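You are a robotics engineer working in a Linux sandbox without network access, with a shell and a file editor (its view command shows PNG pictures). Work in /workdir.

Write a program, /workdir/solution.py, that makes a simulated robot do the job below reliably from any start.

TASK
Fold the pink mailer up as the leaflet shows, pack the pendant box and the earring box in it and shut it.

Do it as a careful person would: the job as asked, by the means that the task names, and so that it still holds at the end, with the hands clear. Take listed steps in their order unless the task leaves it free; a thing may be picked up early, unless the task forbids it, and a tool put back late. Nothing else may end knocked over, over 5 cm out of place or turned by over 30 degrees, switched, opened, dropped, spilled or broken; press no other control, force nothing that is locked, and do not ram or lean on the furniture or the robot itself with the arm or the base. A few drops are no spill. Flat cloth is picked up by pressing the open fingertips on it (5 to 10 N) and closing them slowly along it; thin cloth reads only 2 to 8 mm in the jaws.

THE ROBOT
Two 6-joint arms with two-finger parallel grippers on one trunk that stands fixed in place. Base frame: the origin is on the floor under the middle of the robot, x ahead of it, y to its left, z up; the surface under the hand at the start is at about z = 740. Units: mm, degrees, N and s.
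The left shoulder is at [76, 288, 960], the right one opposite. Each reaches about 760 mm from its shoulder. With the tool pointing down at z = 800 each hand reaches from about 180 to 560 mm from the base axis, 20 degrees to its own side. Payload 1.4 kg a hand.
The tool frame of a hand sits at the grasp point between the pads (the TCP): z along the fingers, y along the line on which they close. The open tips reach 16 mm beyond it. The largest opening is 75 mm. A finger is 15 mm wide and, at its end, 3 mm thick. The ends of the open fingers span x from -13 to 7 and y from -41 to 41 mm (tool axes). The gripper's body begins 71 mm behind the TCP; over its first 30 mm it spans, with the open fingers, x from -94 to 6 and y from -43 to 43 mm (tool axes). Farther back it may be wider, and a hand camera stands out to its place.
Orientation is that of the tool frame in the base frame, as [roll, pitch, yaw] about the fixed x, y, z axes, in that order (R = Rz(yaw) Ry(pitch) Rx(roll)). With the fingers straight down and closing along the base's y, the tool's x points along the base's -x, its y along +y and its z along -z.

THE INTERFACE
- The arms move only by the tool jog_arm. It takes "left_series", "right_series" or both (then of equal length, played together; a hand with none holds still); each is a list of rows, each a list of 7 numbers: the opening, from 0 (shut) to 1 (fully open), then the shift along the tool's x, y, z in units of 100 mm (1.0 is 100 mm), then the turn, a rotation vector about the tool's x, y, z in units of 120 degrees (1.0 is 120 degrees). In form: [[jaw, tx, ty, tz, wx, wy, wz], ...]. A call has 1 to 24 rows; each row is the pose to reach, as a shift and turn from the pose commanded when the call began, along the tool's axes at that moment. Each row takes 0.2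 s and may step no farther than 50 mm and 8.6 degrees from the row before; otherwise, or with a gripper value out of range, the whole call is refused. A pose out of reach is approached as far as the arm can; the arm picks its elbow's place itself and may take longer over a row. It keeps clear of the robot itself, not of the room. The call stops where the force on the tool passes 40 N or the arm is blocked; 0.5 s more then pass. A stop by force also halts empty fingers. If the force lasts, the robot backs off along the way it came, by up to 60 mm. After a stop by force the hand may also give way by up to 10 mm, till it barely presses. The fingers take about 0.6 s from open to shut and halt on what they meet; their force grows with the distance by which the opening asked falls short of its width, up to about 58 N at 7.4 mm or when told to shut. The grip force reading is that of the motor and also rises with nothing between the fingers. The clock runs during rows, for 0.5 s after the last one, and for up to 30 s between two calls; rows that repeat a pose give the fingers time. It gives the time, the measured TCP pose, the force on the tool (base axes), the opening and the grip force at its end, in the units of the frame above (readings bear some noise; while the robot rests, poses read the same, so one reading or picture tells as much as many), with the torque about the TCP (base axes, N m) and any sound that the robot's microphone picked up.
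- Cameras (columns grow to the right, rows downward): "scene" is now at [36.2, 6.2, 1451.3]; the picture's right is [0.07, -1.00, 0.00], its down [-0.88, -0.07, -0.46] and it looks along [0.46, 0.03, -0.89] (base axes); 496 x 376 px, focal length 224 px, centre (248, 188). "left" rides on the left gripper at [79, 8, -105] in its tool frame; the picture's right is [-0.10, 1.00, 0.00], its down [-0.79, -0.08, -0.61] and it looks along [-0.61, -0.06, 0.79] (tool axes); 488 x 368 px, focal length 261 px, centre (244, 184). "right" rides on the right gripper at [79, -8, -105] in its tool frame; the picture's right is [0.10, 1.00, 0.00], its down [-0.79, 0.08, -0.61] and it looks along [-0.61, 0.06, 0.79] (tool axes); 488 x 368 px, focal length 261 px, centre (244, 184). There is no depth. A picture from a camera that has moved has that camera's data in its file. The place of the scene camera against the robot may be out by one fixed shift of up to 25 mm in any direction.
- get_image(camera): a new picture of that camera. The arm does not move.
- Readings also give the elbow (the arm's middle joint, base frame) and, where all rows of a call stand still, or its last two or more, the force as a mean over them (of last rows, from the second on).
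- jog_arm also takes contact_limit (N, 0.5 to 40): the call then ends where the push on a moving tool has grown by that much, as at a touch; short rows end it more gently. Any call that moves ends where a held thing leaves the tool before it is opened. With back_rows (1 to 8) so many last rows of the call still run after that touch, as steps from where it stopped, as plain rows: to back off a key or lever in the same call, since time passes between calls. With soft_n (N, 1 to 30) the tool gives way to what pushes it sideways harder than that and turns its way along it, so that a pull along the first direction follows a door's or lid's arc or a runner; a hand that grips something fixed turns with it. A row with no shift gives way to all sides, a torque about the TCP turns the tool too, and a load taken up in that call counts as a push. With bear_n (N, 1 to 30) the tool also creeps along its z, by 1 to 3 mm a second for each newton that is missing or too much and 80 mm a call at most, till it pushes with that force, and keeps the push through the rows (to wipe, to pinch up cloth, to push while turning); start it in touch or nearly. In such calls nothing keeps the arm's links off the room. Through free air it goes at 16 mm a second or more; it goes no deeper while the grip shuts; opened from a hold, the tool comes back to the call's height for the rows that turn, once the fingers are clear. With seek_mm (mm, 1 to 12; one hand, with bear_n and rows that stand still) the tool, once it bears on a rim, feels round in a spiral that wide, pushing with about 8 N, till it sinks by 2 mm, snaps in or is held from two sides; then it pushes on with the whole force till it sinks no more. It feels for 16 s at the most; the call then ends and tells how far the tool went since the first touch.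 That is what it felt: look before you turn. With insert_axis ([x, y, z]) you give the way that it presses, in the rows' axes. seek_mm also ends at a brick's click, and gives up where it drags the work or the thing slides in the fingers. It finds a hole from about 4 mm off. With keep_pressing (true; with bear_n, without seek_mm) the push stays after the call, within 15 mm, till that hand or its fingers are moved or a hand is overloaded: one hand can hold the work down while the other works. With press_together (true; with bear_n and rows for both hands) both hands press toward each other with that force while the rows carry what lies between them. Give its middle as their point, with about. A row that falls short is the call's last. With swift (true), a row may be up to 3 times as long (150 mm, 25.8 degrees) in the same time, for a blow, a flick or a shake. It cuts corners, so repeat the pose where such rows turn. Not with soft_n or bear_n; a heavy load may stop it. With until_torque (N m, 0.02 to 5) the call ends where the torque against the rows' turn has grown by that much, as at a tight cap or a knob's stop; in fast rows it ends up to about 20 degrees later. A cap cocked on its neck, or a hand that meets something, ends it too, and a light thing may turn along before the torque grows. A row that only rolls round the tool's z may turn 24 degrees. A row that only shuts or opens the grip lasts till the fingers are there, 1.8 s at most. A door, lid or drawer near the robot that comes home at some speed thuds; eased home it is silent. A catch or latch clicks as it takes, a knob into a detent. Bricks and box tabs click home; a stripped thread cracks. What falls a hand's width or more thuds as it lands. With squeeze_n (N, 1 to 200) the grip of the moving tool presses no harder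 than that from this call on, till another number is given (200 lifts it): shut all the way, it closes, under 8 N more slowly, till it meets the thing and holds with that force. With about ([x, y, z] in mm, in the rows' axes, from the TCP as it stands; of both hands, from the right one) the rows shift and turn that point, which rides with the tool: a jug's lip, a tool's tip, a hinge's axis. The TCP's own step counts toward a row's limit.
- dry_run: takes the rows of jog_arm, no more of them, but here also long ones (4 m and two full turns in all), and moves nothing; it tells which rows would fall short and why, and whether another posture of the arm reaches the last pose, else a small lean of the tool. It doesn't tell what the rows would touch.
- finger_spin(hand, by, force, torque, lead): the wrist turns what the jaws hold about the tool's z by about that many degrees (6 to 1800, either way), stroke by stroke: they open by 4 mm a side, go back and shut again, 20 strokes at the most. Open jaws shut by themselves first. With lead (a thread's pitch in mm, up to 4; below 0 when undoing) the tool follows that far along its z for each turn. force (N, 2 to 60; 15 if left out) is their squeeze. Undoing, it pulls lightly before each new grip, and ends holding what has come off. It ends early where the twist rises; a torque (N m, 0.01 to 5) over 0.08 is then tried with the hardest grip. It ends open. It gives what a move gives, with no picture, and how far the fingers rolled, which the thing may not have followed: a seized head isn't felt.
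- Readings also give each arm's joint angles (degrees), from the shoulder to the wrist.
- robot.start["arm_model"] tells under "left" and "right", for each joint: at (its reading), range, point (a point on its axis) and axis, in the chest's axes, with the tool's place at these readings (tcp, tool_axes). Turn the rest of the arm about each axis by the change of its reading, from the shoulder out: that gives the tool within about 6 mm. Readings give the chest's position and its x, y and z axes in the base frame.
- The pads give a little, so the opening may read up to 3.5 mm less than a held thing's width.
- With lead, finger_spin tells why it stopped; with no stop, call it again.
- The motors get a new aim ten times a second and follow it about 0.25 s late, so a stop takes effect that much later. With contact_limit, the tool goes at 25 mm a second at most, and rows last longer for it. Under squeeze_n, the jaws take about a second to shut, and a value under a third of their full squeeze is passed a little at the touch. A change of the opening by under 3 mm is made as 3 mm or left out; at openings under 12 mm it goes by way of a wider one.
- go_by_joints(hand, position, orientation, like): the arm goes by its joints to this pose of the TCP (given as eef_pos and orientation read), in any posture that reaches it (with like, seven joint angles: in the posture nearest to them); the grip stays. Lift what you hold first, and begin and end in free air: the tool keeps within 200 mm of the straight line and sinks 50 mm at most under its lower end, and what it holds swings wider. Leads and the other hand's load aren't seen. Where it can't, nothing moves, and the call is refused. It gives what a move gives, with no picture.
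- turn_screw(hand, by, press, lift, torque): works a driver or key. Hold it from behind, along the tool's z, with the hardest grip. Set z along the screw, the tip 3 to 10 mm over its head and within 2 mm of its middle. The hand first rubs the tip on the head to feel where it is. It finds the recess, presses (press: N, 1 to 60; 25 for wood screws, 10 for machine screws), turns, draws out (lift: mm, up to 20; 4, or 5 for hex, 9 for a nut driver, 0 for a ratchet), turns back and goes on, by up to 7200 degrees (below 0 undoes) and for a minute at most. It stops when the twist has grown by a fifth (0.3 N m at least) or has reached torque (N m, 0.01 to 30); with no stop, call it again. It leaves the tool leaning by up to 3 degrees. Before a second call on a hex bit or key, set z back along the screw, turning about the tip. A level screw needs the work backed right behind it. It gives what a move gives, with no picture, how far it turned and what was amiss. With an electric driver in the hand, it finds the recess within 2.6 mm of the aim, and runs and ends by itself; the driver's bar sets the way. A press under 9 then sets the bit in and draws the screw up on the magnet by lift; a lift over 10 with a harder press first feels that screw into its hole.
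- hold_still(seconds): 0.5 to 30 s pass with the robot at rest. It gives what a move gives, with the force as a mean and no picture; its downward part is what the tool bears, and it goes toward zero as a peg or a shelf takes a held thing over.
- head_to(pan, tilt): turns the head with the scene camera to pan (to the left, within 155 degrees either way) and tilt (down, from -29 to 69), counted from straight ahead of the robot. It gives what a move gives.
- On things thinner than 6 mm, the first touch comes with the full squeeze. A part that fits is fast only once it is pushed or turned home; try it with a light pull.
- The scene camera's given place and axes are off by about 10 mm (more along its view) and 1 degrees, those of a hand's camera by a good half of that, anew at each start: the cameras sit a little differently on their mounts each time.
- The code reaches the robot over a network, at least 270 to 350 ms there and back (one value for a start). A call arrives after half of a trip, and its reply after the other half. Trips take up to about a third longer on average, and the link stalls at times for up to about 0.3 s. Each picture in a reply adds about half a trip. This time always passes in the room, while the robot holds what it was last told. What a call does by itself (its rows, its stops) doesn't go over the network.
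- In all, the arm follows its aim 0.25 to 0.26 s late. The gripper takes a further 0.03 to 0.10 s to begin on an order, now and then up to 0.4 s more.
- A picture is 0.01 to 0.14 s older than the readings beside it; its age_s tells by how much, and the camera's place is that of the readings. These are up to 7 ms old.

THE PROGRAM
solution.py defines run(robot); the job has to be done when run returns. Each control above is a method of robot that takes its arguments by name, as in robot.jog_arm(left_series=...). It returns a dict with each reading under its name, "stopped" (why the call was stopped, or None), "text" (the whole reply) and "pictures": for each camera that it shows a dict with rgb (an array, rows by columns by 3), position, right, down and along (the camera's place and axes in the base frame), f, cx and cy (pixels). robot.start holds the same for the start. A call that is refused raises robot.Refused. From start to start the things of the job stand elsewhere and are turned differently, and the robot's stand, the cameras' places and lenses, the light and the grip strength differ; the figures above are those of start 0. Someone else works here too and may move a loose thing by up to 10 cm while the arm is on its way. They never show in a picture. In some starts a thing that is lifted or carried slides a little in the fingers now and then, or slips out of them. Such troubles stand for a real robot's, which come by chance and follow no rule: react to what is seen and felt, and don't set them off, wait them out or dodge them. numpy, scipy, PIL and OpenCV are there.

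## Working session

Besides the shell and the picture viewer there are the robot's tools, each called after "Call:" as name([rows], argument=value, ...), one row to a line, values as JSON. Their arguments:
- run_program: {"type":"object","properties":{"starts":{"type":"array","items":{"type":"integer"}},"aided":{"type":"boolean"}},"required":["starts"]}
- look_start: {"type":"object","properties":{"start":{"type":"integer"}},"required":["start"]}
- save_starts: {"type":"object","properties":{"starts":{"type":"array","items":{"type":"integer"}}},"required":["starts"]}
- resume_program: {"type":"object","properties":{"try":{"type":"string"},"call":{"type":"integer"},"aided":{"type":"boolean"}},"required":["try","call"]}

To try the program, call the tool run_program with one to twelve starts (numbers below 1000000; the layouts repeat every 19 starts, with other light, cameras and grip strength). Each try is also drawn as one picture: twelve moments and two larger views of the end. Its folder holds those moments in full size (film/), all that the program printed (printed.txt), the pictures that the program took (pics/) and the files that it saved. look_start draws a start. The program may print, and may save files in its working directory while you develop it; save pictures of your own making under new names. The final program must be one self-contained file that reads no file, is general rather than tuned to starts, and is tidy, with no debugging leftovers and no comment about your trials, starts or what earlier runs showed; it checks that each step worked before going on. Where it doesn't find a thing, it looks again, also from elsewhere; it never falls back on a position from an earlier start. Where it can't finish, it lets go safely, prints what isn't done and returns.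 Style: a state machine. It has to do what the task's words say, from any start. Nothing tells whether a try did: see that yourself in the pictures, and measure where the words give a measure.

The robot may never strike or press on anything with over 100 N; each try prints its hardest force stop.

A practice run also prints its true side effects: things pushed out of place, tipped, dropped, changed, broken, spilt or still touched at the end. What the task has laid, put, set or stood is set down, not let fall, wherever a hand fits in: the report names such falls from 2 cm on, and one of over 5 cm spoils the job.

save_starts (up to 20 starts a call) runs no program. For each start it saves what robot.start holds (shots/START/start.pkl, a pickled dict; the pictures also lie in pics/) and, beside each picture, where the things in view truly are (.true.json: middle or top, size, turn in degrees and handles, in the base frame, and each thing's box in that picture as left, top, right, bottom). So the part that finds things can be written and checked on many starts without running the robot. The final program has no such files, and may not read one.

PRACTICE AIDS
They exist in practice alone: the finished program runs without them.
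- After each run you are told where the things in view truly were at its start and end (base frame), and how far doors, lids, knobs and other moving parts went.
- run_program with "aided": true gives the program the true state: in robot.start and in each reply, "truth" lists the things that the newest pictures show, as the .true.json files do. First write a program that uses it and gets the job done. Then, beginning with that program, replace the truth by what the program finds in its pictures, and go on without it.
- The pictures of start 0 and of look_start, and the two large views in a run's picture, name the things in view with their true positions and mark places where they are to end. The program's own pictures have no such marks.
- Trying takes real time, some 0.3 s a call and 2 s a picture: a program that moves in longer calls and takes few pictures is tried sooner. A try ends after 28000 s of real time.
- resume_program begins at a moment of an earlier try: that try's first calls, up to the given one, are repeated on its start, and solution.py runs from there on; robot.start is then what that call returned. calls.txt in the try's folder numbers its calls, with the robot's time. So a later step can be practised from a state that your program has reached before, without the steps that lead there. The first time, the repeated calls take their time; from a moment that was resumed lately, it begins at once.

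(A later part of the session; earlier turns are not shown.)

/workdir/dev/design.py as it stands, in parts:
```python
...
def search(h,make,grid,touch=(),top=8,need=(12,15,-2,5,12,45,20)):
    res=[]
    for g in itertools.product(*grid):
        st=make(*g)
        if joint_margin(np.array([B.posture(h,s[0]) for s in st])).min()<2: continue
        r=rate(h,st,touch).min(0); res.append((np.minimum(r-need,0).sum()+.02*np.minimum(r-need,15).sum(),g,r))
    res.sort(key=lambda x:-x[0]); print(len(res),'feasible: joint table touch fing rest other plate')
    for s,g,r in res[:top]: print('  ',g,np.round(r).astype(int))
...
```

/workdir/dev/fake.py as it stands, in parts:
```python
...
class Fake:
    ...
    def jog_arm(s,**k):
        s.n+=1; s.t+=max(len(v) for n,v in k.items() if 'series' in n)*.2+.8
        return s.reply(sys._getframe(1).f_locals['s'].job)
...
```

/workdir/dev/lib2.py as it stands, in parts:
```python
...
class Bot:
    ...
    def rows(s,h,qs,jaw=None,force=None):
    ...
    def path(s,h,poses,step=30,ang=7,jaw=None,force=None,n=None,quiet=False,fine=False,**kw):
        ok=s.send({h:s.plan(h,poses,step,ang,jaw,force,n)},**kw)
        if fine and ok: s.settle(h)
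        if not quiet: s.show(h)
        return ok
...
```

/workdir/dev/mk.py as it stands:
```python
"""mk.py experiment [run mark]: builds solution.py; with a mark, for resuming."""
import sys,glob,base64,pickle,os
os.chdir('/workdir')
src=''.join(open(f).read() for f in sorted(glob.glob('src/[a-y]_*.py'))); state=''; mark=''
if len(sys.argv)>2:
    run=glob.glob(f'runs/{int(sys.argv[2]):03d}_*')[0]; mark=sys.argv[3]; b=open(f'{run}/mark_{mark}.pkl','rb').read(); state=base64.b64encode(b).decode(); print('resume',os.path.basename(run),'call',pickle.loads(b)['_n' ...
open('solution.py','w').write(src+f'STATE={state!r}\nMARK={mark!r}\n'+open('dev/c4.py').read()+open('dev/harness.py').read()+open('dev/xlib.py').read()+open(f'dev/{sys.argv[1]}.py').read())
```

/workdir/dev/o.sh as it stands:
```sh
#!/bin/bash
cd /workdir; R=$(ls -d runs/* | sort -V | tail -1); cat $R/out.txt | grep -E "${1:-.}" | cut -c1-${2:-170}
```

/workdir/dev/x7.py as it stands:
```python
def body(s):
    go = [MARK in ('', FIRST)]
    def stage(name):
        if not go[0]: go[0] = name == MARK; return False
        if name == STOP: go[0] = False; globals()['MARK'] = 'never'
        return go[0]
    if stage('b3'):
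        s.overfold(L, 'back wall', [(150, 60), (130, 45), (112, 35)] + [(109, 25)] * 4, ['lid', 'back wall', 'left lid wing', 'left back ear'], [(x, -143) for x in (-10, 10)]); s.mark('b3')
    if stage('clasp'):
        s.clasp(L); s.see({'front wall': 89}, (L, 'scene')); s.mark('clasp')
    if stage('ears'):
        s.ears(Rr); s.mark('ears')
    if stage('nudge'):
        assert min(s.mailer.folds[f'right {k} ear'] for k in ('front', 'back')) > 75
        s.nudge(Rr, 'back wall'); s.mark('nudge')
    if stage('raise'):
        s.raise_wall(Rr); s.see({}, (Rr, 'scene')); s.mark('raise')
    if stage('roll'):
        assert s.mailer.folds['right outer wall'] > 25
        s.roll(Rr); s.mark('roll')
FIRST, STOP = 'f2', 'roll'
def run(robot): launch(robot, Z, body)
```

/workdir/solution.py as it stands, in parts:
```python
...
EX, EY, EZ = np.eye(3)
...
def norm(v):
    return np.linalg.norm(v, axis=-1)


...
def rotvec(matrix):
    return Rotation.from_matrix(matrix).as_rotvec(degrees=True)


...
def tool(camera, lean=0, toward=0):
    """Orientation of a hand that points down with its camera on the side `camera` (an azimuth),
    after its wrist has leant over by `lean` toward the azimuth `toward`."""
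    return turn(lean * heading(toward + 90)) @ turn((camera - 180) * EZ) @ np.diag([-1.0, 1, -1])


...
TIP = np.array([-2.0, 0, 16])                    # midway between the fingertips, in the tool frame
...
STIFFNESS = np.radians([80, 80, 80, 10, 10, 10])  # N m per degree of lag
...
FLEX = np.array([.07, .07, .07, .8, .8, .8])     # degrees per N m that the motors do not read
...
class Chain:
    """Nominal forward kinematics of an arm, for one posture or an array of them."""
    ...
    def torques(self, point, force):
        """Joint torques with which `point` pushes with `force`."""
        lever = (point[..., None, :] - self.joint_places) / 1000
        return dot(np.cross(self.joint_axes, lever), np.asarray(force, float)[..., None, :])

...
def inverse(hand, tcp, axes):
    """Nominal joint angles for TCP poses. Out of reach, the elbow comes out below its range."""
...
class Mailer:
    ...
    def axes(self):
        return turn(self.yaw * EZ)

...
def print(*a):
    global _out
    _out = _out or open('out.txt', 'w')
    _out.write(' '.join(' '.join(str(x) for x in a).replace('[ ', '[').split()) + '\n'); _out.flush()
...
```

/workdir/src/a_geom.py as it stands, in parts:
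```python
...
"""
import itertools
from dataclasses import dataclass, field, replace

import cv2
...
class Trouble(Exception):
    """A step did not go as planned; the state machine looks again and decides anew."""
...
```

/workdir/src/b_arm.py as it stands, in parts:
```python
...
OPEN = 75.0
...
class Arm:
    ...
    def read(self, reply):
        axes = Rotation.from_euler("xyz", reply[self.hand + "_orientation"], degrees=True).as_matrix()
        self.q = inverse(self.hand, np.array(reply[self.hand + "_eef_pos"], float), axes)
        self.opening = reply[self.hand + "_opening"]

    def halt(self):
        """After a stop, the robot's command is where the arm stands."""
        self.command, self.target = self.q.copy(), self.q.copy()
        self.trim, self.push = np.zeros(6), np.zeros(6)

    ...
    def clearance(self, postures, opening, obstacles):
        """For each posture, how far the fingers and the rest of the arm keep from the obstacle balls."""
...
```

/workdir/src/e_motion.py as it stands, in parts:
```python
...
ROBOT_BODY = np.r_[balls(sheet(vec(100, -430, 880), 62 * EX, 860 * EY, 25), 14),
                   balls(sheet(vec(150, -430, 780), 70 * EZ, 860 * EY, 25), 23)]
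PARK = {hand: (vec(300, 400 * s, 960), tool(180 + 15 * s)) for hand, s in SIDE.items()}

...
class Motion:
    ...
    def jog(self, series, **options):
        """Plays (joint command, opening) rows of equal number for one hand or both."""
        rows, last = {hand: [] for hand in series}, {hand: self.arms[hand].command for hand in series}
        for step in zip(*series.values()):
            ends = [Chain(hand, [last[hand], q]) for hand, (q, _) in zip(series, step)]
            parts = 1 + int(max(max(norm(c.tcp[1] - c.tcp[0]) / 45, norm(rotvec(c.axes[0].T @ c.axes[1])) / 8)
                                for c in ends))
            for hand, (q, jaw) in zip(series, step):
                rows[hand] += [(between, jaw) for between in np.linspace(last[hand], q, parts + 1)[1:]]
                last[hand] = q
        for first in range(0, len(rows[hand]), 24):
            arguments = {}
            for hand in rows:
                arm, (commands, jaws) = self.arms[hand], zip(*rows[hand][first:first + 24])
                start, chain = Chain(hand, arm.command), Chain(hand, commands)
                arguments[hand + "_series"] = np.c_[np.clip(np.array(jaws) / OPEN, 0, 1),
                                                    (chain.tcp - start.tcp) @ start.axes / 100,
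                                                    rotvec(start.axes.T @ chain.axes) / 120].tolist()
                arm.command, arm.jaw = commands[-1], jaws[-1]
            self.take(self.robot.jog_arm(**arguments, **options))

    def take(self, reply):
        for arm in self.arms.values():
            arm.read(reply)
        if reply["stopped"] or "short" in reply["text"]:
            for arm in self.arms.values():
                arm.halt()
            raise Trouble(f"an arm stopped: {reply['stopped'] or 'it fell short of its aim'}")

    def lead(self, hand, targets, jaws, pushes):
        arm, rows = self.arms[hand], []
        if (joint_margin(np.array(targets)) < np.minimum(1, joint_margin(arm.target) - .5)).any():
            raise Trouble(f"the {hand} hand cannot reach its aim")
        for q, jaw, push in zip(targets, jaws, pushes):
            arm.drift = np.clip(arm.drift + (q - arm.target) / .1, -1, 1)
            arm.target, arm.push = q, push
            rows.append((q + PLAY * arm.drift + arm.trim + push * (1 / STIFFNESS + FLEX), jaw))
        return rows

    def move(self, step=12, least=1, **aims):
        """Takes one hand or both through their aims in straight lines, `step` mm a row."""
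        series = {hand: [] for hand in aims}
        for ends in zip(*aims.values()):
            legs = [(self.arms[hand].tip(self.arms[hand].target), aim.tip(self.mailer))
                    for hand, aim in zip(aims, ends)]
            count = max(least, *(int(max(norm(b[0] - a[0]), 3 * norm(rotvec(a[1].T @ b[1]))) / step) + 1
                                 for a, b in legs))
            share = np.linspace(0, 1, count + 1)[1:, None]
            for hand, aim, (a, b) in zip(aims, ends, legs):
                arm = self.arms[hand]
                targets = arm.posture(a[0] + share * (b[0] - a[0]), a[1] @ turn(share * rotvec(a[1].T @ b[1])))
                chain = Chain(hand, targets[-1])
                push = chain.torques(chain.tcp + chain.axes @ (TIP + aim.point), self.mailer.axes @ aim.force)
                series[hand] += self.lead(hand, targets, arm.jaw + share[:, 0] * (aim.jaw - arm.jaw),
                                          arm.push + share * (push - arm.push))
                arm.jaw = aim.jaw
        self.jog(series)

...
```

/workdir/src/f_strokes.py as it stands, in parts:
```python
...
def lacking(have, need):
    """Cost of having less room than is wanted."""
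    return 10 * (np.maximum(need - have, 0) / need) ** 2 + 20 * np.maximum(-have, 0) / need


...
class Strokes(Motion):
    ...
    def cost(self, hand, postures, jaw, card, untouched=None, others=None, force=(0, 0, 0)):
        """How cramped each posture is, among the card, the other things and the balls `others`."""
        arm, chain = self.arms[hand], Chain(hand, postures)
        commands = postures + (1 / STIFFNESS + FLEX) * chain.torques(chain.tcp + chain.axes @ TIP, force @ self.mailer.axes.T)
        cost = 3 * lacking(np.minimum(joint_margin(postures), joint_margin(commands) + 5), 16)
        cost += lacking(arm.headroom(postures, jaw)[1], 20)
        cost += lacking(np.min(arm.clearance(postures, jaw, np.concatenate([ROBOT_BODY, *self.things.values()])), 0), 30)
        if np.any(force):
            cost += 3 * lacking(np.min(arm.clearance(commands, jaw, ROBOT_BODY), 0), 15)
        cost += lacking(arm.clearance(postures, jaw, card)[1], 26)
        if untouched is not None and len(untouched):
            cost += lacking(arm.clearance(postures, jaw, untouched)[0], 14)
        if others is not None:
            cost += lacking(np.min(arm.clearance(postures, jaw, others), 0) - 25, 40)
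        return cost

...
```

```bash
cd /workdir && cat runs/051_start4/out.txt | cut -c1-400; tail -5 runs/051_start4/calls.txt | cut -c1-1500; grep -l "blocked" runs/*/out.txt; cat dev/x3.py
```

```text
plan l cost 14.3 c195 l46 t100 c150 l24 t60 c135 l24 t40 c150 l24 t80 | jm 16@2 table 60@6 body 95@0 card -35@7 arm 465@0 back [7 0 0 0 0 0 0 0 0 0]
plan r cost 2.2 c150 l36 t260 | jm 37@0 table 30@0 body 110@0 card 32@0 arm 222@0 [-10. -143. 3.]
TEXT 134 stopped in row 6 (right hand): the arm was blocked (hand on something outside); the commanded pose is now the measured one None []
"solution.py", line 1081, in overfold hold = s.hold(OTHER[h], holds, np.concatenate([s.standing(m.mailer) for m in marks]), s.swept(h, aims)) File "solution.py", line 720, in hold self.move(least=2, **{hand: [replace(aim, force=-f * EZ) for f in (3, force / 2, force)]}) ~~~~~~~~~^^^^^^^^^^^^^^^^^^^^^^^^^^^^^^^^^^^^^^^^^^^^^^^^^^^^^^^^^^^^^^^^^^^^^^^^^^^^^^^^^ File "solution.py", line 482, in move 
130 286.8 s jog_arm
131 291.8 s jog_arm
132 304.4 s jog_arm
133 305.6 s jog_arm
134 308.2 s jog_arm
runs/020_start4/out.txt
runs/027_start4/out.txt
runs/051_start4/out.txt
class X(Strokes, Dev2):
    def lift(s, h, wing, edge, wall, force, squeeze, places, skews, twists, depth=25):
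        k = SIDE[h]; options = []
        def folds(a): return {wing: 40, wall: a, **({'lid': 6 * min(1, a / 13)} if wall == 'back wall' else {})}
        def ride(aim, a, twist):
            r = s.riding(aim, wing, {wing: 40}, folds(a))
            return replace(r, jaw=0, axes=r.axes @ turn(twist * a / 90 * EY), force=force * s.mailer.folded(folds(a)).frames()[wing][0][:, 2])
        for skew, twist in itertools.product(skews, twists):
            aims = s.scoop(wing, edge, depth, 40, tool(180, 50, 90 * k) @ turn(skew * EY))
            options.append(aims + [ride(aims[-1], a, twist) for a in (13, 30, 50, 70, 96)])
        aims = s.best(h, options, [wing])
        card = np.concatenate([s.standing(s.mailer.folded({wall: a})) for a in (60, 98)])
        hold = s.hold(OTHER[h], s.holding(OTHER[h], places, card, s.swept(h, aims[2::2])))
        s.slip_under(h, aims[:4]); s.grip(h, 0, squeeze); s.look_held(h)
        s.move(step=10, **{h: aims[4:7]}); s.show(h); s.peek(h, 'scene')
        s.move(step=10, **{h: aims[7:]}); s.show(h); s.peek(h, 'scene')
        rest = replace(aims[6], force=(0, 0, 0))
        s.move(**{h: [replace(aims[7], force=(0, 0, 0)), rest]}); s.move(least=3, **{h: [replace(rest, jaw=40), rest.drawn_back(50, jaw=40)]})
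        s.let_go(OTHER[h], hold)
    def clasp(s, h):
        k = SIDE[h]; options = []; up = s.mailer.folded({'front wall': 90})
        for y, lean, cam in itertools.product((25, 35, 45), (0, 10, 20, 30, 40), (90, -90)):
            axes = tool(cam, lean, 90 * k); way = np.sign(axes[0, 1]); tip = corner(axes, -EZ) * EX
            options.append([Aim(vec(x, k * y, CARD), axes, jaw, point=tip + way * jaw / 2 * EY) for x, jaw in ((-48, 66), (-51, 3))])
        others = balls(s.mailer.world(sheet(vec(-100, 0, 60), 200 * EX, 200 * EZ, 20)), -10)
        wide, shut = s.best(h, options, ['front wall'], others)
        s.travel(h, wide.moved(70 * EZ)); s.move(**{h: [wide.moved(5 * EZ)]}); s.settle(h, 2)
        s.move(least=3, **{h: [replace(wide, force=-4 * EZ)]}); s.show(h)
        s.move(step=2.5, **{h: [replace(shut, force=-4 * EZ)]}); s.grip(h, 0, 40); s.show(h)
        s.move(least=3, **{h: [replace(shut, jaw=0, force=-16 * EZ)]}); s.show(h)
    def now(s, h):
        tip, axes = s.arms[h].tip(s.arms[h].target)
        return Aim(s.mailer.local(tip), s.mailer.axes.T @ axes, s.arms[h].jaw)
    def drag(s, h, x, y, yaw):
        aim = s.now(h); off = s.where(h) - aim.place; start = s.mailer; aim = aim.moved(off * [1, 1, 0])
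        s.move(least=2, **{h: [replace(aim, force=-2 * EZ)]})
        s.move(step=10, **{h: [s.carried(replace(aim, force=-2 * EZ), Mailer(*p)) for p in np.linspace([start.x, start.y, start.yaw], [x, y, yaw], 5)[1:]]})
        s.mailer = Mailer(x, y, yaw, start.folds); s.move(least=3, **{h: [replace(aim, force=-16 * EZ)]}); s.show(h)
    def on(s, h, x, front, o, phi, r, out, jaw, force, finger):
        k = SIDE[h]; names = [f'{h} {n}' for n in ('outer wall', 'wall top', 'inner wall')]
        axes, shift = s.mailer.folded(dict(zip(names, (o, phi / 2, phi / 2)))).frames()[names[2]]
        return Aim(shift + axes @ vec(x, k * (INNER_HINGE + r), 0), turn(-k * out * EX) @ tool(180, front, 180), jaw, force * axes[:, 2], vec(2, finger * k * jaw / 2, 0))
    def raise_wall(s, h):
        k = SIDE[h]; names = [f'{h} {n}' for n in ('outer wall', 'wall top', 'inner wall')]; options = []
        for x, front in itertools.product((-10, 0), (20, 26, 32, 38)):
            aims = s.scoop(names[2], (x, k * WALL_END), 20, 20, tool(180, 52, 90 * k))[:2]
            aims += [s.on(h, x, front * sh, o, phi, 44, out, 26, .8, 1) for o, phi, out, sh in ((0, 18, 52, 0), (12, 22, 52, 0), (30, 24, 50, .3), (50, 24, 44, .6), (70, 24, 36, 1), (90, 26, 30, 1), (90, 55, 26, 1))]
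            options.append(aims)
        o = s.arms[OTHER[h]]
        aims = s.best(h, options, names + [f'{h} front ear', f'{h} back ear'], o.outline(o.q, 0))
        s.slip_under(h, aims[:4]); s.look_held(h)
        s.move(step=10, **{h: aims[4:]}); s.look_held(h)
        s.move(step=12, **{h: [replace(a, force=0 * EZ) for a in (aims[-2], aims[-3], aims[-3].drawn_back(45))]})
    def roll(s, h):
        k = SIDE[h]; names = [f'{h} {n}' for n in ('outer wall', 'wall top', 'inner wall')]; options = []
        o0, phi0 = s.mailer.folds[names[0]], s.mailer.folds[names[1]] + s.mailer.folds[names[2]]
        for x, front in itertools.product((-10, 0), (30, 36)):
            aims = [s.on(h, x, front, o, phi, 42, out, 74, f, -1) for o, phi, out, f in ((o0 - 12, phi0, 20, 0), (o0 + 10, phi0, 20, .8), (90, phi0 + 12, 15, 1), (90, 65, 8, 1.7), (90, 90, 0, 2), (90, 112, 0, 2), (90, 135, 0, 2))]
            aims += [Aim(vec(x, k * 84.5, 26), tool(180, front, 180), 70, point=vec(2, 0, 0))]
            options.append(aims)
        o = s.arms[OTHER[h]]
        aims = s.best(h, options, names + [f'{h} front ear', f'{h} back ear'], o.outline(o.q, 0))
        s.travel(h, aims[0]); s.move(step=8, **{h: aims[1:5]}); s.look_held(h)
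        s.move(step=6, **{h: aims[5:]}); s.look_held(h)
        s.grip(h, 0, 16); s.look_held(h)
        s.mailer = s.mailer.folded(dict.fromkeys(names, 90))
    def both_ears(s, h):
        k = SIDE[h]; o = s.arms[OTHER[h]]; options = []; b0 = s.mailer.folds['back wall']; keep = s.mailer
        def top(name, wall, angle, r):
            hgt = np.interp(r, [0, 25.6, 50.3], [115.2, 113.6, 99.3]) * (1 if 'back' in name else -1)
            return keep.folded({wall: angle, name: 90}).place(name, (hgt, k * (EAR_HINGE + r), 1.5))
        def aim(b, rf, rb, lean, **kw):
            f, p = top(f'{h} front ear', 'front wall', 92, rf), top(f'{h} back ear', 'back wall', b, rb); d = p - f
            return Aim((f + p) / 2, turn(-atan2(d[2], d[0]) * EY) @ tool(90 * k, lean, 90 * k), norm(d) - 4, point=vec(6, 0, -13), **kw)
        for rf, rb, lean in itertools.product((10, 20, 30, 40), (30, 36), (50, 56, 62)):
            options.append([aim(b0, rf, rb, lean), aim(85, rf, rb, lean), aim(93, rf, rb, lean)])
        s.mailer = keep.folded({'back wall': 92})
        aims = s.best(h, options, [f'{h} front ear', f'{h} back ear', 'front wall'], o.outline(o.q, 0)); s.mailer = keep
        print([a.jaw for a in aims])
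        s.travel(h, aims[0].moved(25 * EZ)); s.move(**{h: [aims[0].moved(5 * EZ)]}); s.settle(h, 1.5)
        s.move(least=3, **{h: [replace(aims[0], force=-7 * EZ)]}); s.look_held(h)
        s.move(step=1.5, **{h: [replace(a, force=-10 * EZ) for a in aims[1:]]}); s.look_held(h)
        s.move(least=3, **{h: [replace(aims[-1], force=-18 * EZ)]}); s.look_held(h)
    def push(s, h, marks, aims, rest, more=()):
        s.travel(h, aims[0]); s.settle(h, 2.5)
        s.move(step=7, **{h: aims[1:]}); s.show(h); s.peek(h, 'scene', tag='held')
        for f in more:
            s.move(least=3, **{h: [replace(aims[-1], force=f * marks[-1].way)]}); s.show(h); s.peek(h, 'scene', tag=f'held {f}')
        s.move(step=14, **{h: [replace(a, force=(0, 0, 0)) for a in aims[-2:rest:-1]] + [aims[rest].moved(-8 * marks[rest].way, force=(0, 0, 0))]})
def body(s):
    go = [not MARK]
    def stage(name):
        if not go[0]: go[0] = name == MARK; return False
        stage.last = name; return True
    if stage('p1'):
        s.begin(); s.carry(305, 240, 0, (78, 135)); s.see(); s.mark('p1')
    if stage('wing'):
        s.park(Rr)
        s.hook(L, [(180, 131.3)], 90); s.see({'left lid wing': 11}, (L, 'scene')); s.mark('wing')
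    if stage('b1'):
        s.park(L); s.lift(L, 'left lid wing', (180, 131.3), 'back wall', 2, 5, [(x, y) for x in (-50, -35) for y in (-45, -20, 0)], (-35, -25, -15, -5), (30, 45, 60, 75)); s.see({'back wall': 48, 'left lid wing': 18}, (L, Rr, 'scene')); s.park(L); s.mark('b1')
    if stage('b2'):
        b = s.mailer.folds['back wall']; assert b > 25
        wall = lambda a: np.interp(a, [130, 160], [140, 500])
        marks = [s.mark_on('back wall', a, p, wall(a), 'lid') for a, p in ((b, (175, 68)), (b + 15, (170, 65)), (75, (150, 55)), (95, (125, 40)), (115, (108, 30)), (135, (108, 25)), (157, (108, 25)))]
        marks[0] = marks[0].ahead(); aims = s.plan(L, marks, ['lid', 'back wall', 'left lid wing', 'left back ear'])
        hold = s.hold(Rr, s.holding(Rr, [(0, -y) for y in (175, 185)], np.concatenate([s.standing(m.mailer) for m in marks]), s.swept(L, aims)))
        s.push(L, marks, aims, 1, (12, 15)); s.mailer = s.mailer.folded({'back wall': 87}); s.park(L); s.let_go(Rr, hold); s.park(Rr); s.see(cams=('scene', L)); s.mark('b2')
    if stage('p2'):
        s.carry(420, 240, 0, (0, WALL_END)); s.see(); s.mark('p2')
    if stage('w1'):
        s.park(Rr); s.hook(L, [(0, -WALL_END), (-28.5, -222)], -90); s.see({'right inner wall': 6}, (L, 'scene')); s.mark('w1')
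    if stage('f1'):
        s.hook(L, [(-80, -135)], -90); s.see({'right front ear': 11}, (L, 'scene')); s.mark('f1')
    if stage('f2'):
        assert s.mailer.folds['right front ear'] > 6
        s.park(L); s.lift(Rr, 'right front ear', (-104, -130), 'front wall', 4, 20, [(x, y) for x in (-5, 5) for y in (45, 20, 0)], (-30, -15, 0), (-30, -45, -60, -75), 35)
        s.see({'front wall': 45, 'right front ear': 18}, (L, Rr, 'scene')); s.park(L); s.park(Rr); s.mark('f2')
    if stage('clasp'):
        s.clasp(L); s.see({'front wall': 90}, (L, 'scene')); s.mark('clasp')
    if stage('ears'):
        for n, x in (('right back ear', 73), ('right front ear', -80)):
            b = s.mailer.folds[n]
            marks = [s.mark_on(n, a, (x, -124), 35) for a in (b, *np.linspace(b + 15, 164, 10))]
            marks[0] = marks[0].ahead(); aims = s.plan(Rr, marks, [n], s.arms[L].outline(s.arms[L].q, 0))
            s.push(Rr, marks, aims, -6); s.see({n: 85}, (Rr, 'scene'))
        s.park(Rr); s.mark('ears')
    if stage('e'):
        s.both_ears(Rr); s.see({'back wall': 91}, (Rr, 'scene'))
        a = s.now(L); s.move(least=2, left=[a]); s.grip(L, 24, 200); s.move(left=[a.moved(70 * EZ, jaw=24)]); s.park(L); s.see({}, (Rr, 'scene')); s.mark('e')
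def run(robot): launch(robot, X, body)
```

View /workdir/runs/051_start4/film.png

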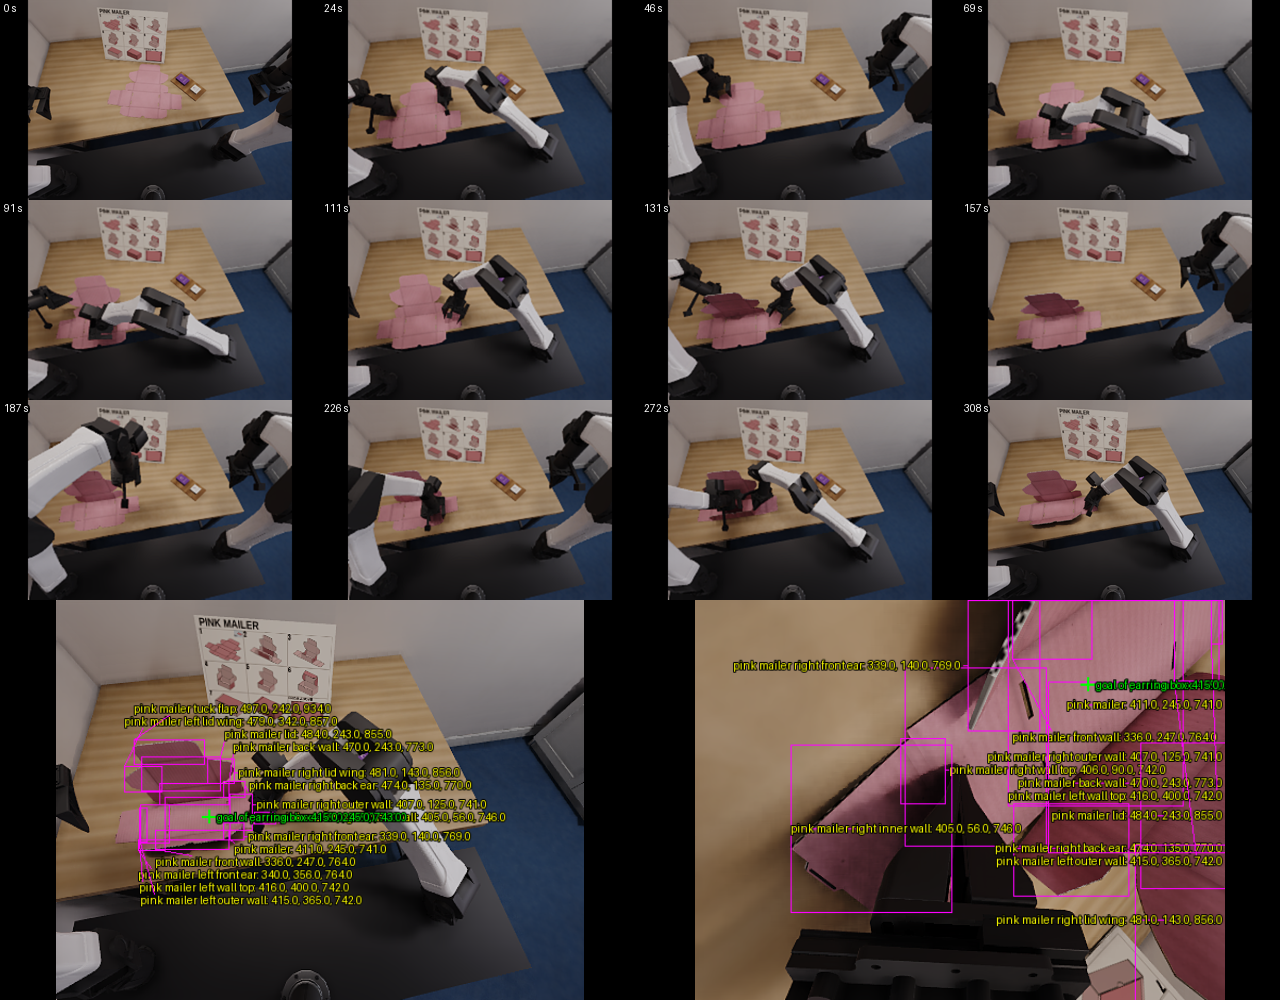

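```bash
cd /workdir && cat dev/dbg.py dev/fake.py; grep -B3 -A1 blocked runs/020_start4/out.txt runs/027_start4/out.txt | cut -c1-330; cat > /tmp/t.py <<'E'
import sys; sys.path.insert(0,'/workdir')
from solution import *
for h,p,ax,f in (('right',(411-10,245-143,743),tool(150,36,260),20),('right',(411-10,245-143,743),tool(180,20,260),20),('right',(411-10,245-143,743),tool(180,0,260),20),('left',(411-51,245+35,743),tool(90,20,90),16)):
    q=inverse(h,np.array(p)-ax@TIP,ax); c=Chain(h,q); t=c.torques(c.tcp+c.axes@TIP,-f*EZ); d=t*(1/STIFFNESS+FLEX); c2=Chain(h,q+d)
    print(d, c2.tcp-c.tcp, norm(rotvec(c.axes.T@c2.axes)))
E
cd /tmp && python3 t.py; cat /tmp/out.txt
```

```text
"""runs the fake, then leaves the job as J and its module's names in globals"""
import sys,os,types
sys.path.insert(0,'/workdir/dev')
from fake import Fake
def run_fake(n=4):
    os.chdir('/tmp'); f=Fake(n); m=types.ModuleType('sol'); sys.modules['sol']=m
    exec(compile(open('/workdir/solution.py').read(),'solution.py','exec'),m.__dict__); f.resumed=bool(m.STATE); m.FAKE=True
    keep=[]; old=m.Proxy.__init__
    def init(s,*a): old(s,*a); keep.append(s)
    m.Proxy.__init__=init; m.run(f); return keep[0].job,{k:v for k,v in m.__dict__.items() if k not in('print','__name__')}
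import sys,pickle,json,os,runpy,types,numpy as np
sys.path.insert(0,'/workdir/dev')
from kin import *
class Fake:
    class Refused(Exception): pass
    def __init__(s,n):
        s.start=pickle.load(open(f'/workdir/shots/{n}/start.pkl','rb')); s.truth=[]
        for c in ('scene','left','right'): s.truth+=json.load(open(f'/workdir/shots/{n}/pics/000_{c}.true.json'))['things']
        s.start['truth']=s.truth; s.t=0; s.n=0; s.op={h:75 for h in SIDE}; s.P={}
    def reply(s,job):
        r=dict(s.start,time=s.t,stopped=None,text='')
        for h,a in job.arms.items():
            p,R=fk(h,a.target); r[h+'_eef_pos']=list(p); r[h+'_orientation']=list(Rot.from_matrix(R).as_euler('xyz',degrees=True)); r[h+'_opening']=max(a.jaw,getattr(job,'fake_hold',0))
        return r
    def jog_arm(s,**k):
        s.n+=1; s.t+=max(len(v) for n,v in k.items() if 'series' in n)*.2+.8
        return s.reply(sys._getframe(1).f_locals['s'].job)
    def hold_still(s,seconds): s.t+=seconds; return s.reply(sys._getframe(1).f_locals['s'].job)
    def get_image(s,camera): return dict(pictures=s.start['pictures'],truth=s.truth if s.n==0 and not s.resumed else None)
if __name__=='__main__':
    os.chdir('/tmp'); f=Fake(int(sys.argv[1]) if len(sys.argv)>1 else 4); m=types.ModuleType('sol'); sys.modules['sol']=m
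    exec(compile(open('/workdir/solution.py').read(),'solution.py','exec'),m.__dict__); f.resumed=bool(m.STATE); m.FAKE=True; m.run(f); print('fake end',f.n,'calls',round(f.t),'s')
runs/020_start4/out.txt-20 4.3 op 26.5 grip 0.0
runs/020_start4/out.txt-71 l aim [-78. 97.7 10.9] err [-0.7 -3. 1.5] rot [-0.4 0.2 0.3] load [0.3 0.4 -1. ] F [-1. 0.3 2.8] op 75.1
runs/020_start4/out.txt-truth {'left front ear': 4.3, 'front wall': 6.2} (array([ 5.8, -14. , 2. ]), -100.0, 0)
runs/020_start4/out.txt:STOP stopped in row 5 (left hand): the arm was blocked (hand on something outside); the commanded pose is now the measured one
runs/020_start4/out.txt:STOP stopped in row 4 (left hand): the arm was blocked (hand on something outside); the commanded pose is now the measured one
runs/020_start4/out.txt-87 l aim [184.9 96.8 6.1] err [0. 0. 0.] rot [0. 0. 0.] load [-0.9 0.4 1.1] F [-4.3 0.6 2.4] op 72.1 4
--
runs/027_start4/out.txt-== mark b1 call 45 t=102
runs/027_start4/out.txt-plan l cost [10. 3.4 1.2 0. 0. 0. 0. ] ['c225 l46 t90', 'c210 l46 t90', 'c180 l46 t90', 'c180 l55 t90', 'c180 l55 t90', 'c180 l55 t90', 'c180 l55 t90'] jm [12 16 20 18 24 30 37] back [22 11 5 0 0 0 0]
runs/027_start4/out.txt-plan r cost 0.0 ['c135 l30 t315'] jm [30] [ 0. -185. 3.]
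runs/027_start4/out.txt:TEXT 50 stopped in row 10 (left hand): the arm was blocked (forearm on something outside); the commanded pose is now the measured one None []
runs/027_start4/out.txt:2.5) ~~~~~~~~^^^^^^^^^^ File "solution.py", line 566, in travel self.swing(hand, self.posture(hand, aim), aim.jaw) ~~~~~~~~~~^^^^^^^^^^^^^^^^^^^^^^^^^^^^^^^^^^^^^^^^ File "solution.py", line 563, in swing self.jog({hand: self.lead(hand, targets, np.linspace(arm.jaw, jaw, len(targets)), np.zeros((len(targe
[0. 7.8 4.5 12.6 12.5 -3. ] [-67.2 -93.4 -105.3] 27.14405093095889
[0. 7.9 4.3 5.1 8.4 -1.8] [-43.9 -73.3 -87.1] 19.061877364803777
[0. 7.6 3.4 -3.8 4. -0. ] [-11.4 -28.8 -78.5] 8.215652191115364
[0. 3.5 2. -0. 2.4 0. ] [-28.8 6.9 -21.8] 5.997420067427631
```

```bash
cd /workdir && python3 - <<'E'
s=open('src/f_strokes.py').read()
s=s.replace("""            cost += 3 * lacking(np.min(arm.clearance(commands, jaw, ROBOT_BODY), 0), 15)
""","""            cost += 3 * lacking(np.min(arm.clearance(commands, jaw, ROBOT_BODY), 0), 15)
            cost += (norm((commands - postures)[:, 3:]) / 7) ** 4
""")
open('src/f_strokes.py','w').write(s)
E
sed -i "s/FIRST, STOP = 'f2', 'roll'/FIRST, STOP = 'f2', ''/" dev/x7.py; python3 dev/mk.py x7 38 f2 && time python3 dev/fake.py && cut -c1-220 /tmp/out.txt | grep -v "^[0-9]"
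```

```text
resume 038_start4 call 131
FAILED Traceback (most recent call last):
  File "solution.py", line 894, in launch
    try: body(job)
         ~~~~^^^^^
  File "solution.py", line 1139, in body
    assert s.mailer.folds['right outer wall'] > 25
           ^^^^^^^^^^^^^^^^^^^^^^^^^^^^^^^^^^^^^^^
AssertionError

fake end 43 calls 146 s
plan l cost 15.4 c195 l46 t100 c150 l24 t60 c135 l24 t40 c150 l24 t80 | jm 16@2 table 60@6 body 95@0 card -35@7 arm 465@0 back [7 0 0 0 0 0 0 0 0 0]
plan r cost 26.4 c165 l24 t240 | jm 52@0 table 51@0 body 103@0 card 22@0 arm 227@0 [-10. -143. 3.]
== mark b3 call 153 t=51
plan l cost 35.2 c89 l40 t94 | jm 8@0 table 25@0 body 60@0 card 15@0 arm 523@0 [-48. 45. 3.]
== mark clasp call 162 t=67
plan r cost 65.8 c180 l55 t260 c150 l46 t260 c150 l46 t240 c150 l64 t240 | jm 20@6 table 7@9 body 80@0 card -1@11 arm 74@9 back [11 7 3 0 0 0 0 0 0 0 0 8]
plan r cost 25.2 c285 l46 t260 c285 l46 t260 c285 l46 t280 | jm 55@11 table 30@11 body 68@0 card 12@11 arm 61@11 back [0 0 0 0 0 0 2 4 5 6 13 5]
== mark ears call 180 t=113
plan r cost 5.4 c165 l64 t280 | jm 16@0 table 16@0 body 45@0 card 14@0 arm 95@1 back [0 0]
== mark nudge call 187 t=125
plan r cost 3.6 c180 l52 t270 c175 l51 t255 c167 l50 t217 c171 l45 t209 | jm 43@0 table 24@0 body 61@8 card 24@8 arm 43@8 [-10. -226.2 2.4]
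table at [0. 0. -2.2]
== mark raise call 198 t=146
Traceback (most recent call last): File "solution.py", line 894, in launch try: body(job) ~~~~^^^^^ File "solution.py", line 1139, in body assert s.mailer.folds['right outer wall'] > 25 ^^^^^^^^^^^^^^^^^^^^^^^^^^^^^^^^^^
real	0m14.397s
user	0m11.796s
sys	0m2.793s
```

Call:
resume_program(try="038_start4", call=131, aided=true)

```text
start 4: the program ran to its end; ended at 310 s after 4 calls; force stops 0; side effects: mailer right side is still touched; picture: runs/052_start4/film.png
truly, at the start (base frame, mm): pink mailer middle [424.0, -25.0, 741.0], turned -105.0 degrees; pendant box middle [517.0, -282.0, 757.0], turned -56.0 degrees; pink mailer inside top [428.0, -26.0, 743.0], turned -105.0 degrees; earring box middle [430.0, -341.0, 757.0], turned -56.0 degrees; pink mailer left inner wall middle [472.0, 158.0, 741.0], turned to 0.0 degrees (shut 90.0, open 0.0); pink mailer left front ear middle [370.0, 101.0, 741.0], turned to -0.0 degrees (shut 90.0, open 0.0); pink mailer left wall top middle [463.0, 125.0, 741.0], turned to 0.0 degrees (shut 90.0, open 0.0); pink mailer left outer wall middle [454.0, 91.0, 741.0], turned to -0.0 degrees (shut 90.0, open 0.0); order board middle [476.0, -310.0, 744.0], turned -56.0 degrees; pink mailer right inner wall middle [376.0, -208.0, 741.0], turned to 0.0 degrees (shut 90.0, open 0.0); pink mailer right wall top middle [384.0, -175.0, 741.0], turned to 0.0 degrees (shut 90.0, open 0.0); pink mailer front wall middle [341.0, -3.0, 741.0], turned to 0.0 degrees (shut 90.0, open 0.0)
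truly, at the end (base frame, mm): pink mailer middle [411.0, 246.0, 741.0], turned -92.0 degrees; pink mailer inside top [415.0, 246.0, 743.0], turned -92.0 degrees; pink mailer right wall top middle [407.0, 91.0, 742.0], turned to 0.8 degrees (shut 90.0, open 0.0); pink mailer right outer wall middle [408.0, 126.0, 741.0], turned to -0.0 degrees (shut 90.0, open 0.0); pink mailer right inner wall middle [406.0, 57.0, 746.0], turned to 7.6 degrees (shut 90.0, open 0.0); pink mailer right front ear middle [340.0, 141.0, 769.0], turned to 21.3 degrees (shut 90.0, open 0.0); pink mailer right back ear middle [475.0, 136.0, 770.0], turned to -18.5 degrees (shut 90.0, open 0.0); pink mailer right lid wing middle [481.0, 143.0, 856.0], turned to 0.1 degrees (shut 90.0, open 0.0); pink mailer front wall middle [336.0, 248.0, 764.0], turned to 46.9 degrees (shut 90.0, open 0.0); pink mailer back wall middle [471.0, 244.0, 773.0], turned to 80.2 degrees (shut 90.0, open 0.0); pink mailer lid middle [484.0, 244.0, 855.0], turned to 0.3 degrees (shut 90.0, open 0.0); pink mailer left front ear middle [340.0, 357.0, 764.0], turned to 0.1 degrees (shut 90.0, open 0.0); pink mailer left lid wing middle [479.0, 342.0, 857.0], turned to 20.3 degrees (shut 90.0, open 0.0); pink mailer tuck flap middle [498.0, 243.0, 934.0], turned to 0.3 degrees (shut 90.0, open 0.0); pink mailer left wall top middle [416.0, 401.0, 742.0], turned to 0.1 degrees (shut 90.0, open 0.0); pink mailer left outer wall middle [415.0, 366.0, 742.0], turned to 0.0 degrees (shut 90.0, open 0.0)
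truly, parts that move: pink mailer left inner wall turns from 90 (shut) to 0 (open) degrees: 0 at the start, 0 to 0 on the way, -0 at the end; pink mailer left front ear turns from 90 (shut) to 0 (open) degrees: -0 at the start, -0 to 0.1 on the way, 0.1 at the end; pink mailer left wall top turns from 90 (shut) to 0 (open) degrees: 0 at the start, 0 to 0.1 on the way, 0.1 at the end; pink mailer left outer wall turns from 90 (shut) to 0 (open) degrees: -0 at the start, -0 to 0.1 on the way, 0 at the end; pink mailer right inner wall turns from 90 (shut) to 0 (open) degrees: 0 at the start, 0 to 7.6 on the way, 7.6 at the end; pink mailer right wall top turns from 90 (shut) to 0 (open) degrees: 0 at the start, -0.1 to 0.8 on the way, 0.8 at the end; pink mailer front wall turns from 90 (shut) to 0 (open) degrees: 0 at the start, 0 to 47 on the way, 46.9 at the end; pink mailer left lid wing turns from 90 (shut) to 0 (open) degrees: 20.3 at the start, 20.3 to 20.3 on the way, 20.3 at the end
FAILED ^^^^^^^^^^^^^
  File "solution.py", line 453, in take
    raise Trouble(f"an arm stopped: {reply['stopped'] or 'it fell short of its aim'}")
<run_path>.Trouble: an arm stopped: stopped in row 6 (right hand): the arm was blocked (hand on something outside); the commanded pose is now the measured one
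```

```bash
cd /workdir && dev/o.sh "^[^p]" 200
```

```text
TEXT 135 stopped in row 6 (right hand): the arm was blocked (hand on something outside); the commanded pose is now the measured one None []
"solution.py", line 1082, in overfold hold = s.hold(OTHER[h], holds, np.concatenate([s.standing(m.mailer) for m in marks]), s.swept(h, aims)) File "solution.py", line 721, in hold self.move(least=2, *
```

```bash
cd /workdir && grep -h "plan r" runs/04[3-9]_start4/out.txt | grep " 3\.\]" | cut -c1-200 | sort | uniq; grep -h " r at" runs/0[2-4]*_start4/out.txt | grep -E "load \[[^]]*-(1[6-9]|2[0-9])\.[0-9]*\]" | cut -c1-200 | head -20; cat > /tmp/t.py <<'E'
import sys; sys.path.insert(0,'/workdir')
from solution import *
for h,p,ax,f in (('right',(411-10,245-143,743),tool(150,36,260),20),('right',(411-10,245-143,743),tool(165,24,240),20),('right',(305,240-185,743),tool(135,30,315),20)):
    q=inverse(h,np.array(p)-ax@TIP,ax); c=Chain(h,q); t=c.torques(c.tcp+c.axes@TIP,-f*EZ); d=t*(1/STIFFNESS+FLEX); c2=Chain(h,q+d)
    print(t,d, c2.tcp-c.tcp, norm(rotvec(c.axes.T@c2.axes)))
E
cd /tmp && python3 t.py; cat /tmp/out.txt
```

```text
plan r cost 0.0 c135 l30 t315 | jm 27@0 table 25@0 body 73@0 card 32@0 arm 317@0 [-10. -185. 3.]
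plan r cost 0.0 c135 l30 t315 | jm 28@0 table 25@0 body 74@0 card 29@0 arm 269@0 [ 0. -185. 3.]
plan r cost 15.0 c120 l30 t300 | jm 19@0 table 25@0 body 80@0 card 15@0 arm 269@0 [ 0. -140. 3.]
plan r cost 15.9 c120 l30 t300 | jm 19@0 table 25@0 body 80@0 card 15@0 arm 269@0 [ 0. -140. 3.]
plan r cost 2.6 c180 l36 t280 | jm 49@0 table 35@0 body 91@0 card 25@0 arm 287@0 [ 10. -143. 3.]
plan r cost 6.6 c180 l20 t180 | jm 25@0 table 59@0 body 77@0 card 13@0 arm 144@0 [-10. -110. 3.]
202 r at [-7.4 -79.9 32.7] err [-3.9 0. -0.3] load [ 1. 0.3 -16.9] op 9.2
204 r at [-7.8 -78.3 32.3] err [-7.1 -1.2 -4.1] load [ 0.5 -0.3 -24.8] op 9.2
165 r at [ 9.1 -80.8 24.1] err [-6.4 -1.1 1.7] load [ 1.5 0.6 -16.2] op 2.4
167 r at [ 9.2 -80.9 24.2] err [-6.3 -1.2 1.8] load [ 1.7 0.9 -16.6] op 2.0
[0. 9.9 5.7 1.9 1.9 -0.5] [0. 7.8 4.5 12.6 12.5 -3. ] [-67.2 -93.4 -105.3] 27.14405093095889
[0. 10.1 5.8 1.6 1.1 -0.3] [0. 7.9 4.6 10.3 6.9 -2.2] [-64.9 -89.8 -89.6] 23.816154573844397
[0. 7.8 3.5 -0.4 2.5 -0. ] [0. 6.2 2.8 -2.6 16.5 -0. ] [-5.6 -55.2 -78. ] 17.677083876665368
```

```bash
cd /workdir && python3 - <<'E'
s=open('src/f_strokes.py').read()
s=s.replace("""            cost += (norm((commands - postures)[:, 3:]) / 7) ** 4
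""","""            cost += 5 * (norm(Chain(hand, commands).tcp - chain.tcp) / MOST_LEAD) ** 4
""")
open('src/f_strokes.py','w').write(s)
s=open('src/e_motion.py').read()
s=s.replace("""                series[hand] += self.lead(""","""                push /= max(1, norm(Chain(hand, targets[-1] + push * (1 / STIFFNESS + FLEX)).tcp - chain.tcp) / MOST_LEAD)
                series[hand] += self.lead(""")
s=s.replace("""PARK = {""","""MOST_LEAD = 100.0    # a command farther ahead of the hand counts as blocked
PARK = {""")
open('src/e_motion.py','w').write(s)
E
python3 dev/mk.py x7 38 f2 && python3 dev/fake.py | tail -1 && cut -c1-220 /tmp/out.txt | grep -v "^[0-9]" | head -3
```

```text
resume 038_start4 call 131
fake end 43 calls 145 s
plan l cost 15.0 c195 l46 t100 c150 l24 t60 c135 l24 t40 c150 l24 t80 | jm 16@2 table 60@6 body 95@0 card -35@7 arm 465@0 back [7 0 0 0 0 0 0 0 0 0]
plan r cost 19.2 c165 l36 t300 | jm 22@0 table 19@0 body 61@0 card 26@0 arm 224@0 [ 10. -143. 3.]
== mark b3 call 153 t=51
```

Call:
resume_program(try="038_start4", call=131, aided=true)

```text
start 4: the program ran to its end; ended at 371 s after 27 calls; force stops 0; side effects: mailer is still touched; mailer front is still touched; picture: runs/053_start4/film.png
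truly, at the start (base frame, mm): pink mailer middle [424.0, -25.0, 741.0], turned -105.0 degrees; pendant box middle [517.0, -282.0, 757.0], turned -56.0 degrees; pink mailer inside top [428.0, -26.0, 743.0], turned -105.0 degrees; earring box middle [430.0, -341.0, 757.0], turned -56.0 degrees; pink mailer left inner wall middle [472.0, 158.0, 741.0], turned to 0.0 degrees (shut 90.0, open 0.0); pink mailer left front ear middle [370.0, 101.0, 741.0], turned to -0.0 degrees (shut 90.0, open 0.0); pink mailer left wall top middle [463.0, 125.0, 741.0], turned to 0.0 degrees (shut 90.0, open 0.0); pink mailer left outer wall middle [454.0, 91.0, 741.0], turned to -0.0 degrees (shut 90.0, open 0.0); order board middle [476.0, -310.0, 744.0], turned -56.0 degrees; pink mailer right inner wall middle [376.0, -208.0, 741.0], turned to 0.0 degrees (shut 90.0, open 0.0); pink mailer right wall top middle [384.0, -175.0, 741.0], turned to 0.0 degrees (shut 90.0, open 0.0); pink mailer front wall middle [341.0, -3.0, 741.0], turned to 0.0 degrees (shut 90.0, open 0.0)
truly, at the end (base frame, mm): pink mailer middle [397.0, 244.0, 742.0], turned -88.0 degrees; pendant box middle [517.0, -282.0, 757.0], turned -56.0 degrees; pink mailer inside top [401.0, 244.0, 743.0], turned -88.0 degrees; earring box middle [430.0, -341.0, 757.0], turned -56.0 degrees; pink mailer front wall middle [342.0, 242.0, 773.0], turned to 88.9 degrees (shut 90.0, open 0.0); pink mailer left front ear middle [338.0, 351.0, 772.0], turned to -1.0 degrees (shut 90.0, open 0.0); pink mailer left outer wall middle [392.0, 364.0, 742.0], turned to 0.2 degrees (shut 90.0, open 0.0); pink mailer left wall top middle [391.0, 399.0, 742.0], turned to 0.0 degrees (shut 90.0, open 0.0); pink mailer back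 wall middle [451.0, 246.0, 773.0], turned to 88.8 degrees (shut 90.0, open 0.0); pink mailer left back ear middle [460.0, 352.0, 771.0], turned to -31.2 degrees (shut 90.0, open 0.0); pink mailer left inner wall middle [390.0, 433.0, 742.0], turned to -0.0 degrees (shut 90.0, open 0.0); pink mailer left lid wing middle [442.0, 345.0, 857.0], turned to 17.0 degrees (shut 90.0, open 0.0); pink mailer lid middle [453.0, 246.0, 857.0], turned to 0.4 degrees (shut 90.0, open 0.0); pink mailer right front ear middle [354.0, 135.0, 772.0], turned to 19.3 degrees (shut 90.0, open 0.0); pink mailer right outer wall middle [401.0, 124.0, 742.0], turned to 0.0 degrees (shut 90.0, open 0.0); pink mailer right back ear middle [468.0, 142.0, 771.0], turned to -31.3 degrees (shut 90.0, open 0.0)
truly, parts that move: pink mailer left inner wall turns from 90 (shut) to 0 (open) degrees: 0 at the start, 0 to 0 on the way, -0 at the end; pink mailer left front ear turns from 90 (shut) to 0 (open) degrees: -0 at the start, -1 to 0.1 on the way, -1 at the end; pink mailer left wall top turns from 90 (shut) to 0 (open) degrees: 0 at the start, 0 to 0.1 on the way, 0 at the end; pink mailer left outer wall turns from 90 (shut) to 0 (open) degrees: -0 at the start, -0 to 0.2 on the way, 0.2 at the end; pink mailer right inner wall turns from 90 (shut) to 0 (open) degrees: 0 at the start, 0 to 7.7 on the way, 7.7 at the end; pink mailer right wall top turns from 90 (shut) to 0 (open) degrees: 0 at the start, -0.1 to 0.7 on the way, 0.7 at the end; pink mailer front wall turns from 90 (shut) to 0 (open) degrees: 0 at the start, 0 to 88.9 on the way, 88.9 at the end; pink mailer left lid wing turns from 90 (shut) to 0 (open) degrees: 20.3 at the start, 17 to 20.3 on the way, 17 at the end
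FAILED ^^^^^^^^^^^^^^^^^^^^^^^^^^^^^^^^
  File "solution.py", line 454, in take
    raise Trouble(f"an arm stopped: {reply['stopped'] or 'it fell short of its aim'}")
<run_path>.Trouble: an arm stopped: stopped in row 12 (left hand): the held thing left the tool; the commanded pose is now the measured one
```

```bash
cd /workdir && dev/o.sh "^[^p]" 200
```

```text
138 l at [-3.3 24. 30.7] err [-1.4 5.7 10.1] load [-4. -1.7 -22.4] op 0.0 ft [7. -0. 20.]
#139 held true 403.2 243.8 1.2 fw=47 bw=154 lbe=-46 lw=20 rfe=21 rbe=-46 riw=8
141 l at [3.6 21.4 26.7] err [5.5 3. 6.1] load [-4.2 -1.2 -21.3] op 0.0 ft [6. -1. 20.]
#142 held true 402.9 243.8 1.2 fw=46 bw=156 lbe=-52 lw=20 rfe=21 rbe=-52 riw=8
144 l at [5.3 20.8 25.2] err [7.2 2.4 4.6] load [-4.1 -1. -20.5] op 0.0 ft [4. -0. 18.]
#145 held true 403.0 243.8 1.2 fw=45 bw=157 lbe=-56 lw=18 rfe=21 rbe=-56 riw=8
#149 true 403.0 243.9 1.2 fw=44 bw=94 lbe=-40 lw=17 rfe=19 rbe=-31 riw=8
#153 true 403.0 244.0 1.2 fw=44 bw=94 lbe=-31 lw=17 rfe=19 rbe=-31 riw=8
== mark b3 call 153 t=354
157 l at [-84.7 37.6 7.1] err [-4.5 -0.7 -0.1] load [-0.3 0.1 -3.9] op 67.0 ft [-2. -1. 7.]
TEXT 158 stopped in row 12 (left hand): the held thing left the tool; the commanded pose is now the measured one None []
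ile "solution.py", line 896, in launch try: body(job) ~~~~^^^^^ File "solution.py", line 1132, in body s.clasp(L); s.see({'front wall': 89}, (L, 'scene')); s.mark('clasp') ~~~~~~~^^^ File "solution.py
```

```bash
cd /workdir && python3 - <<'E'
s=open('src/e_motion.py').read()
old=s[s.index("        for first in range(0, len(rows[hand]), 24):"):s.index("    def lead(")]
new='''        arguments = {}
        for hand in rows:
            arm, (commands, jaws) = self.arms[hand], zip(*rows[hand][:MOST_ROWS])
            start, chain = Chain(hand, arm.command), Chain(hand, commands)
            arguments[hand + "_series"] = np.c_[np.clip(np.array(jaws) / OPEN, 0, 1), (chain.tcp - start.tcp) @ start.axes / 100,
                                                rotvec(start.axes.T @ chain.axes) / 120].tolist()
            arm.command, arm.jaw = commands[-1], jaws[-1]
        reply, done = self.robot.jog_arm(**arguments, **options), MOST_ROWS
        for arm in self.arms.values():
            arm.read(reply)
        slip = re.search(r"row (\\d+).*left the tool", reply["stopped"] or "")
        if slip:
            done = int(slip[1])
            for hand in rows:
                self.arms[hand].command = self.arms[hand].q
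                rows[hand] += rows[hand][-1:]
        elif reply["stopped"] or "short" in reply["text"]:
            for hand in rows:
                self.arms[hand].halt()
            raise Trouble(f"an arm stopped: {reply['stopped'] or 'it fell short of its aim'}")
        if len(rows[hand]) > done:
            self.jog({hand: rest[done:] for hand, rest in rows.items()}, **options)

'''
s=s.replace(old,new).replace("MOST_LEAD =","MOST_ROWS = 24\nMOST_LEAD =")
open('src/e_motion.py','w').write(s)
s=open('src/a_geom.py').read()
s=s.replace("import itertools\n","import itertools\nimport re\n")
open('src/a_geom.py','w').write(s)
E
python3 dev/mk.py x7 53 b3 && python3 dev/fake.py | tail -1 && cut -c1-220 /tmp/out.txt | grep -v "^[0-9]" | head -12
```

```text
resume 053_start4 call 153
fake end 28 calls 92 s
plan l cost 24.5 c89 l40 t94 | jm 11@0 table 25@0 body 46@0 card 16@0 arm 509@0 [-48. 45. 3.]
== mark clasp call 162 t=16
plan r cost 58.3 c165 l55 t260 c135 l46 t240 c150 l64 t240 | jm 22@6 table 15@9 body 77@0 card 0@11 arm 77@11 back [11 6 2 0 0 0 0 0 0 0 0 6]
plan r cost 15.6 c285 l46 t260 c285 l46 t280 | jm 54@10 table 30@11 body 69@0 card 13@10 arm 61@11 back [0 0 0 0 0 0 1 4 5 6 3 5]
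== mark ears call 180 t=59
plan r cost 17.8 c150 l64 t280 c165 l64 t280 | jm 14@0 table 2@0 body 42@0 card 6@0 arm 95@1 back [0 0]
== mark nudge call 187 t=72
plan r cost 3.7 c180 l52 t270 c175 l51 t255 c167 l50 t217 c171 l45 t209 | jm 42@0 table 24@0 body 55@8 card 24@8 arm 43@8 [-10. -226.2 2.4]
table at [0. 0. -2.2]
== mark raise call 198 t=92
Traceback (most recent call last): File "solution.py", line 902, in launch try: body(job) ~~~~^^^^^ File "solution.py", line 1147, in body assert s.mailer.folds['right outer wall'] > 25 ^^^^^^^^^^^^^^^^^^^^^^^^^^^^^^^^^^
```

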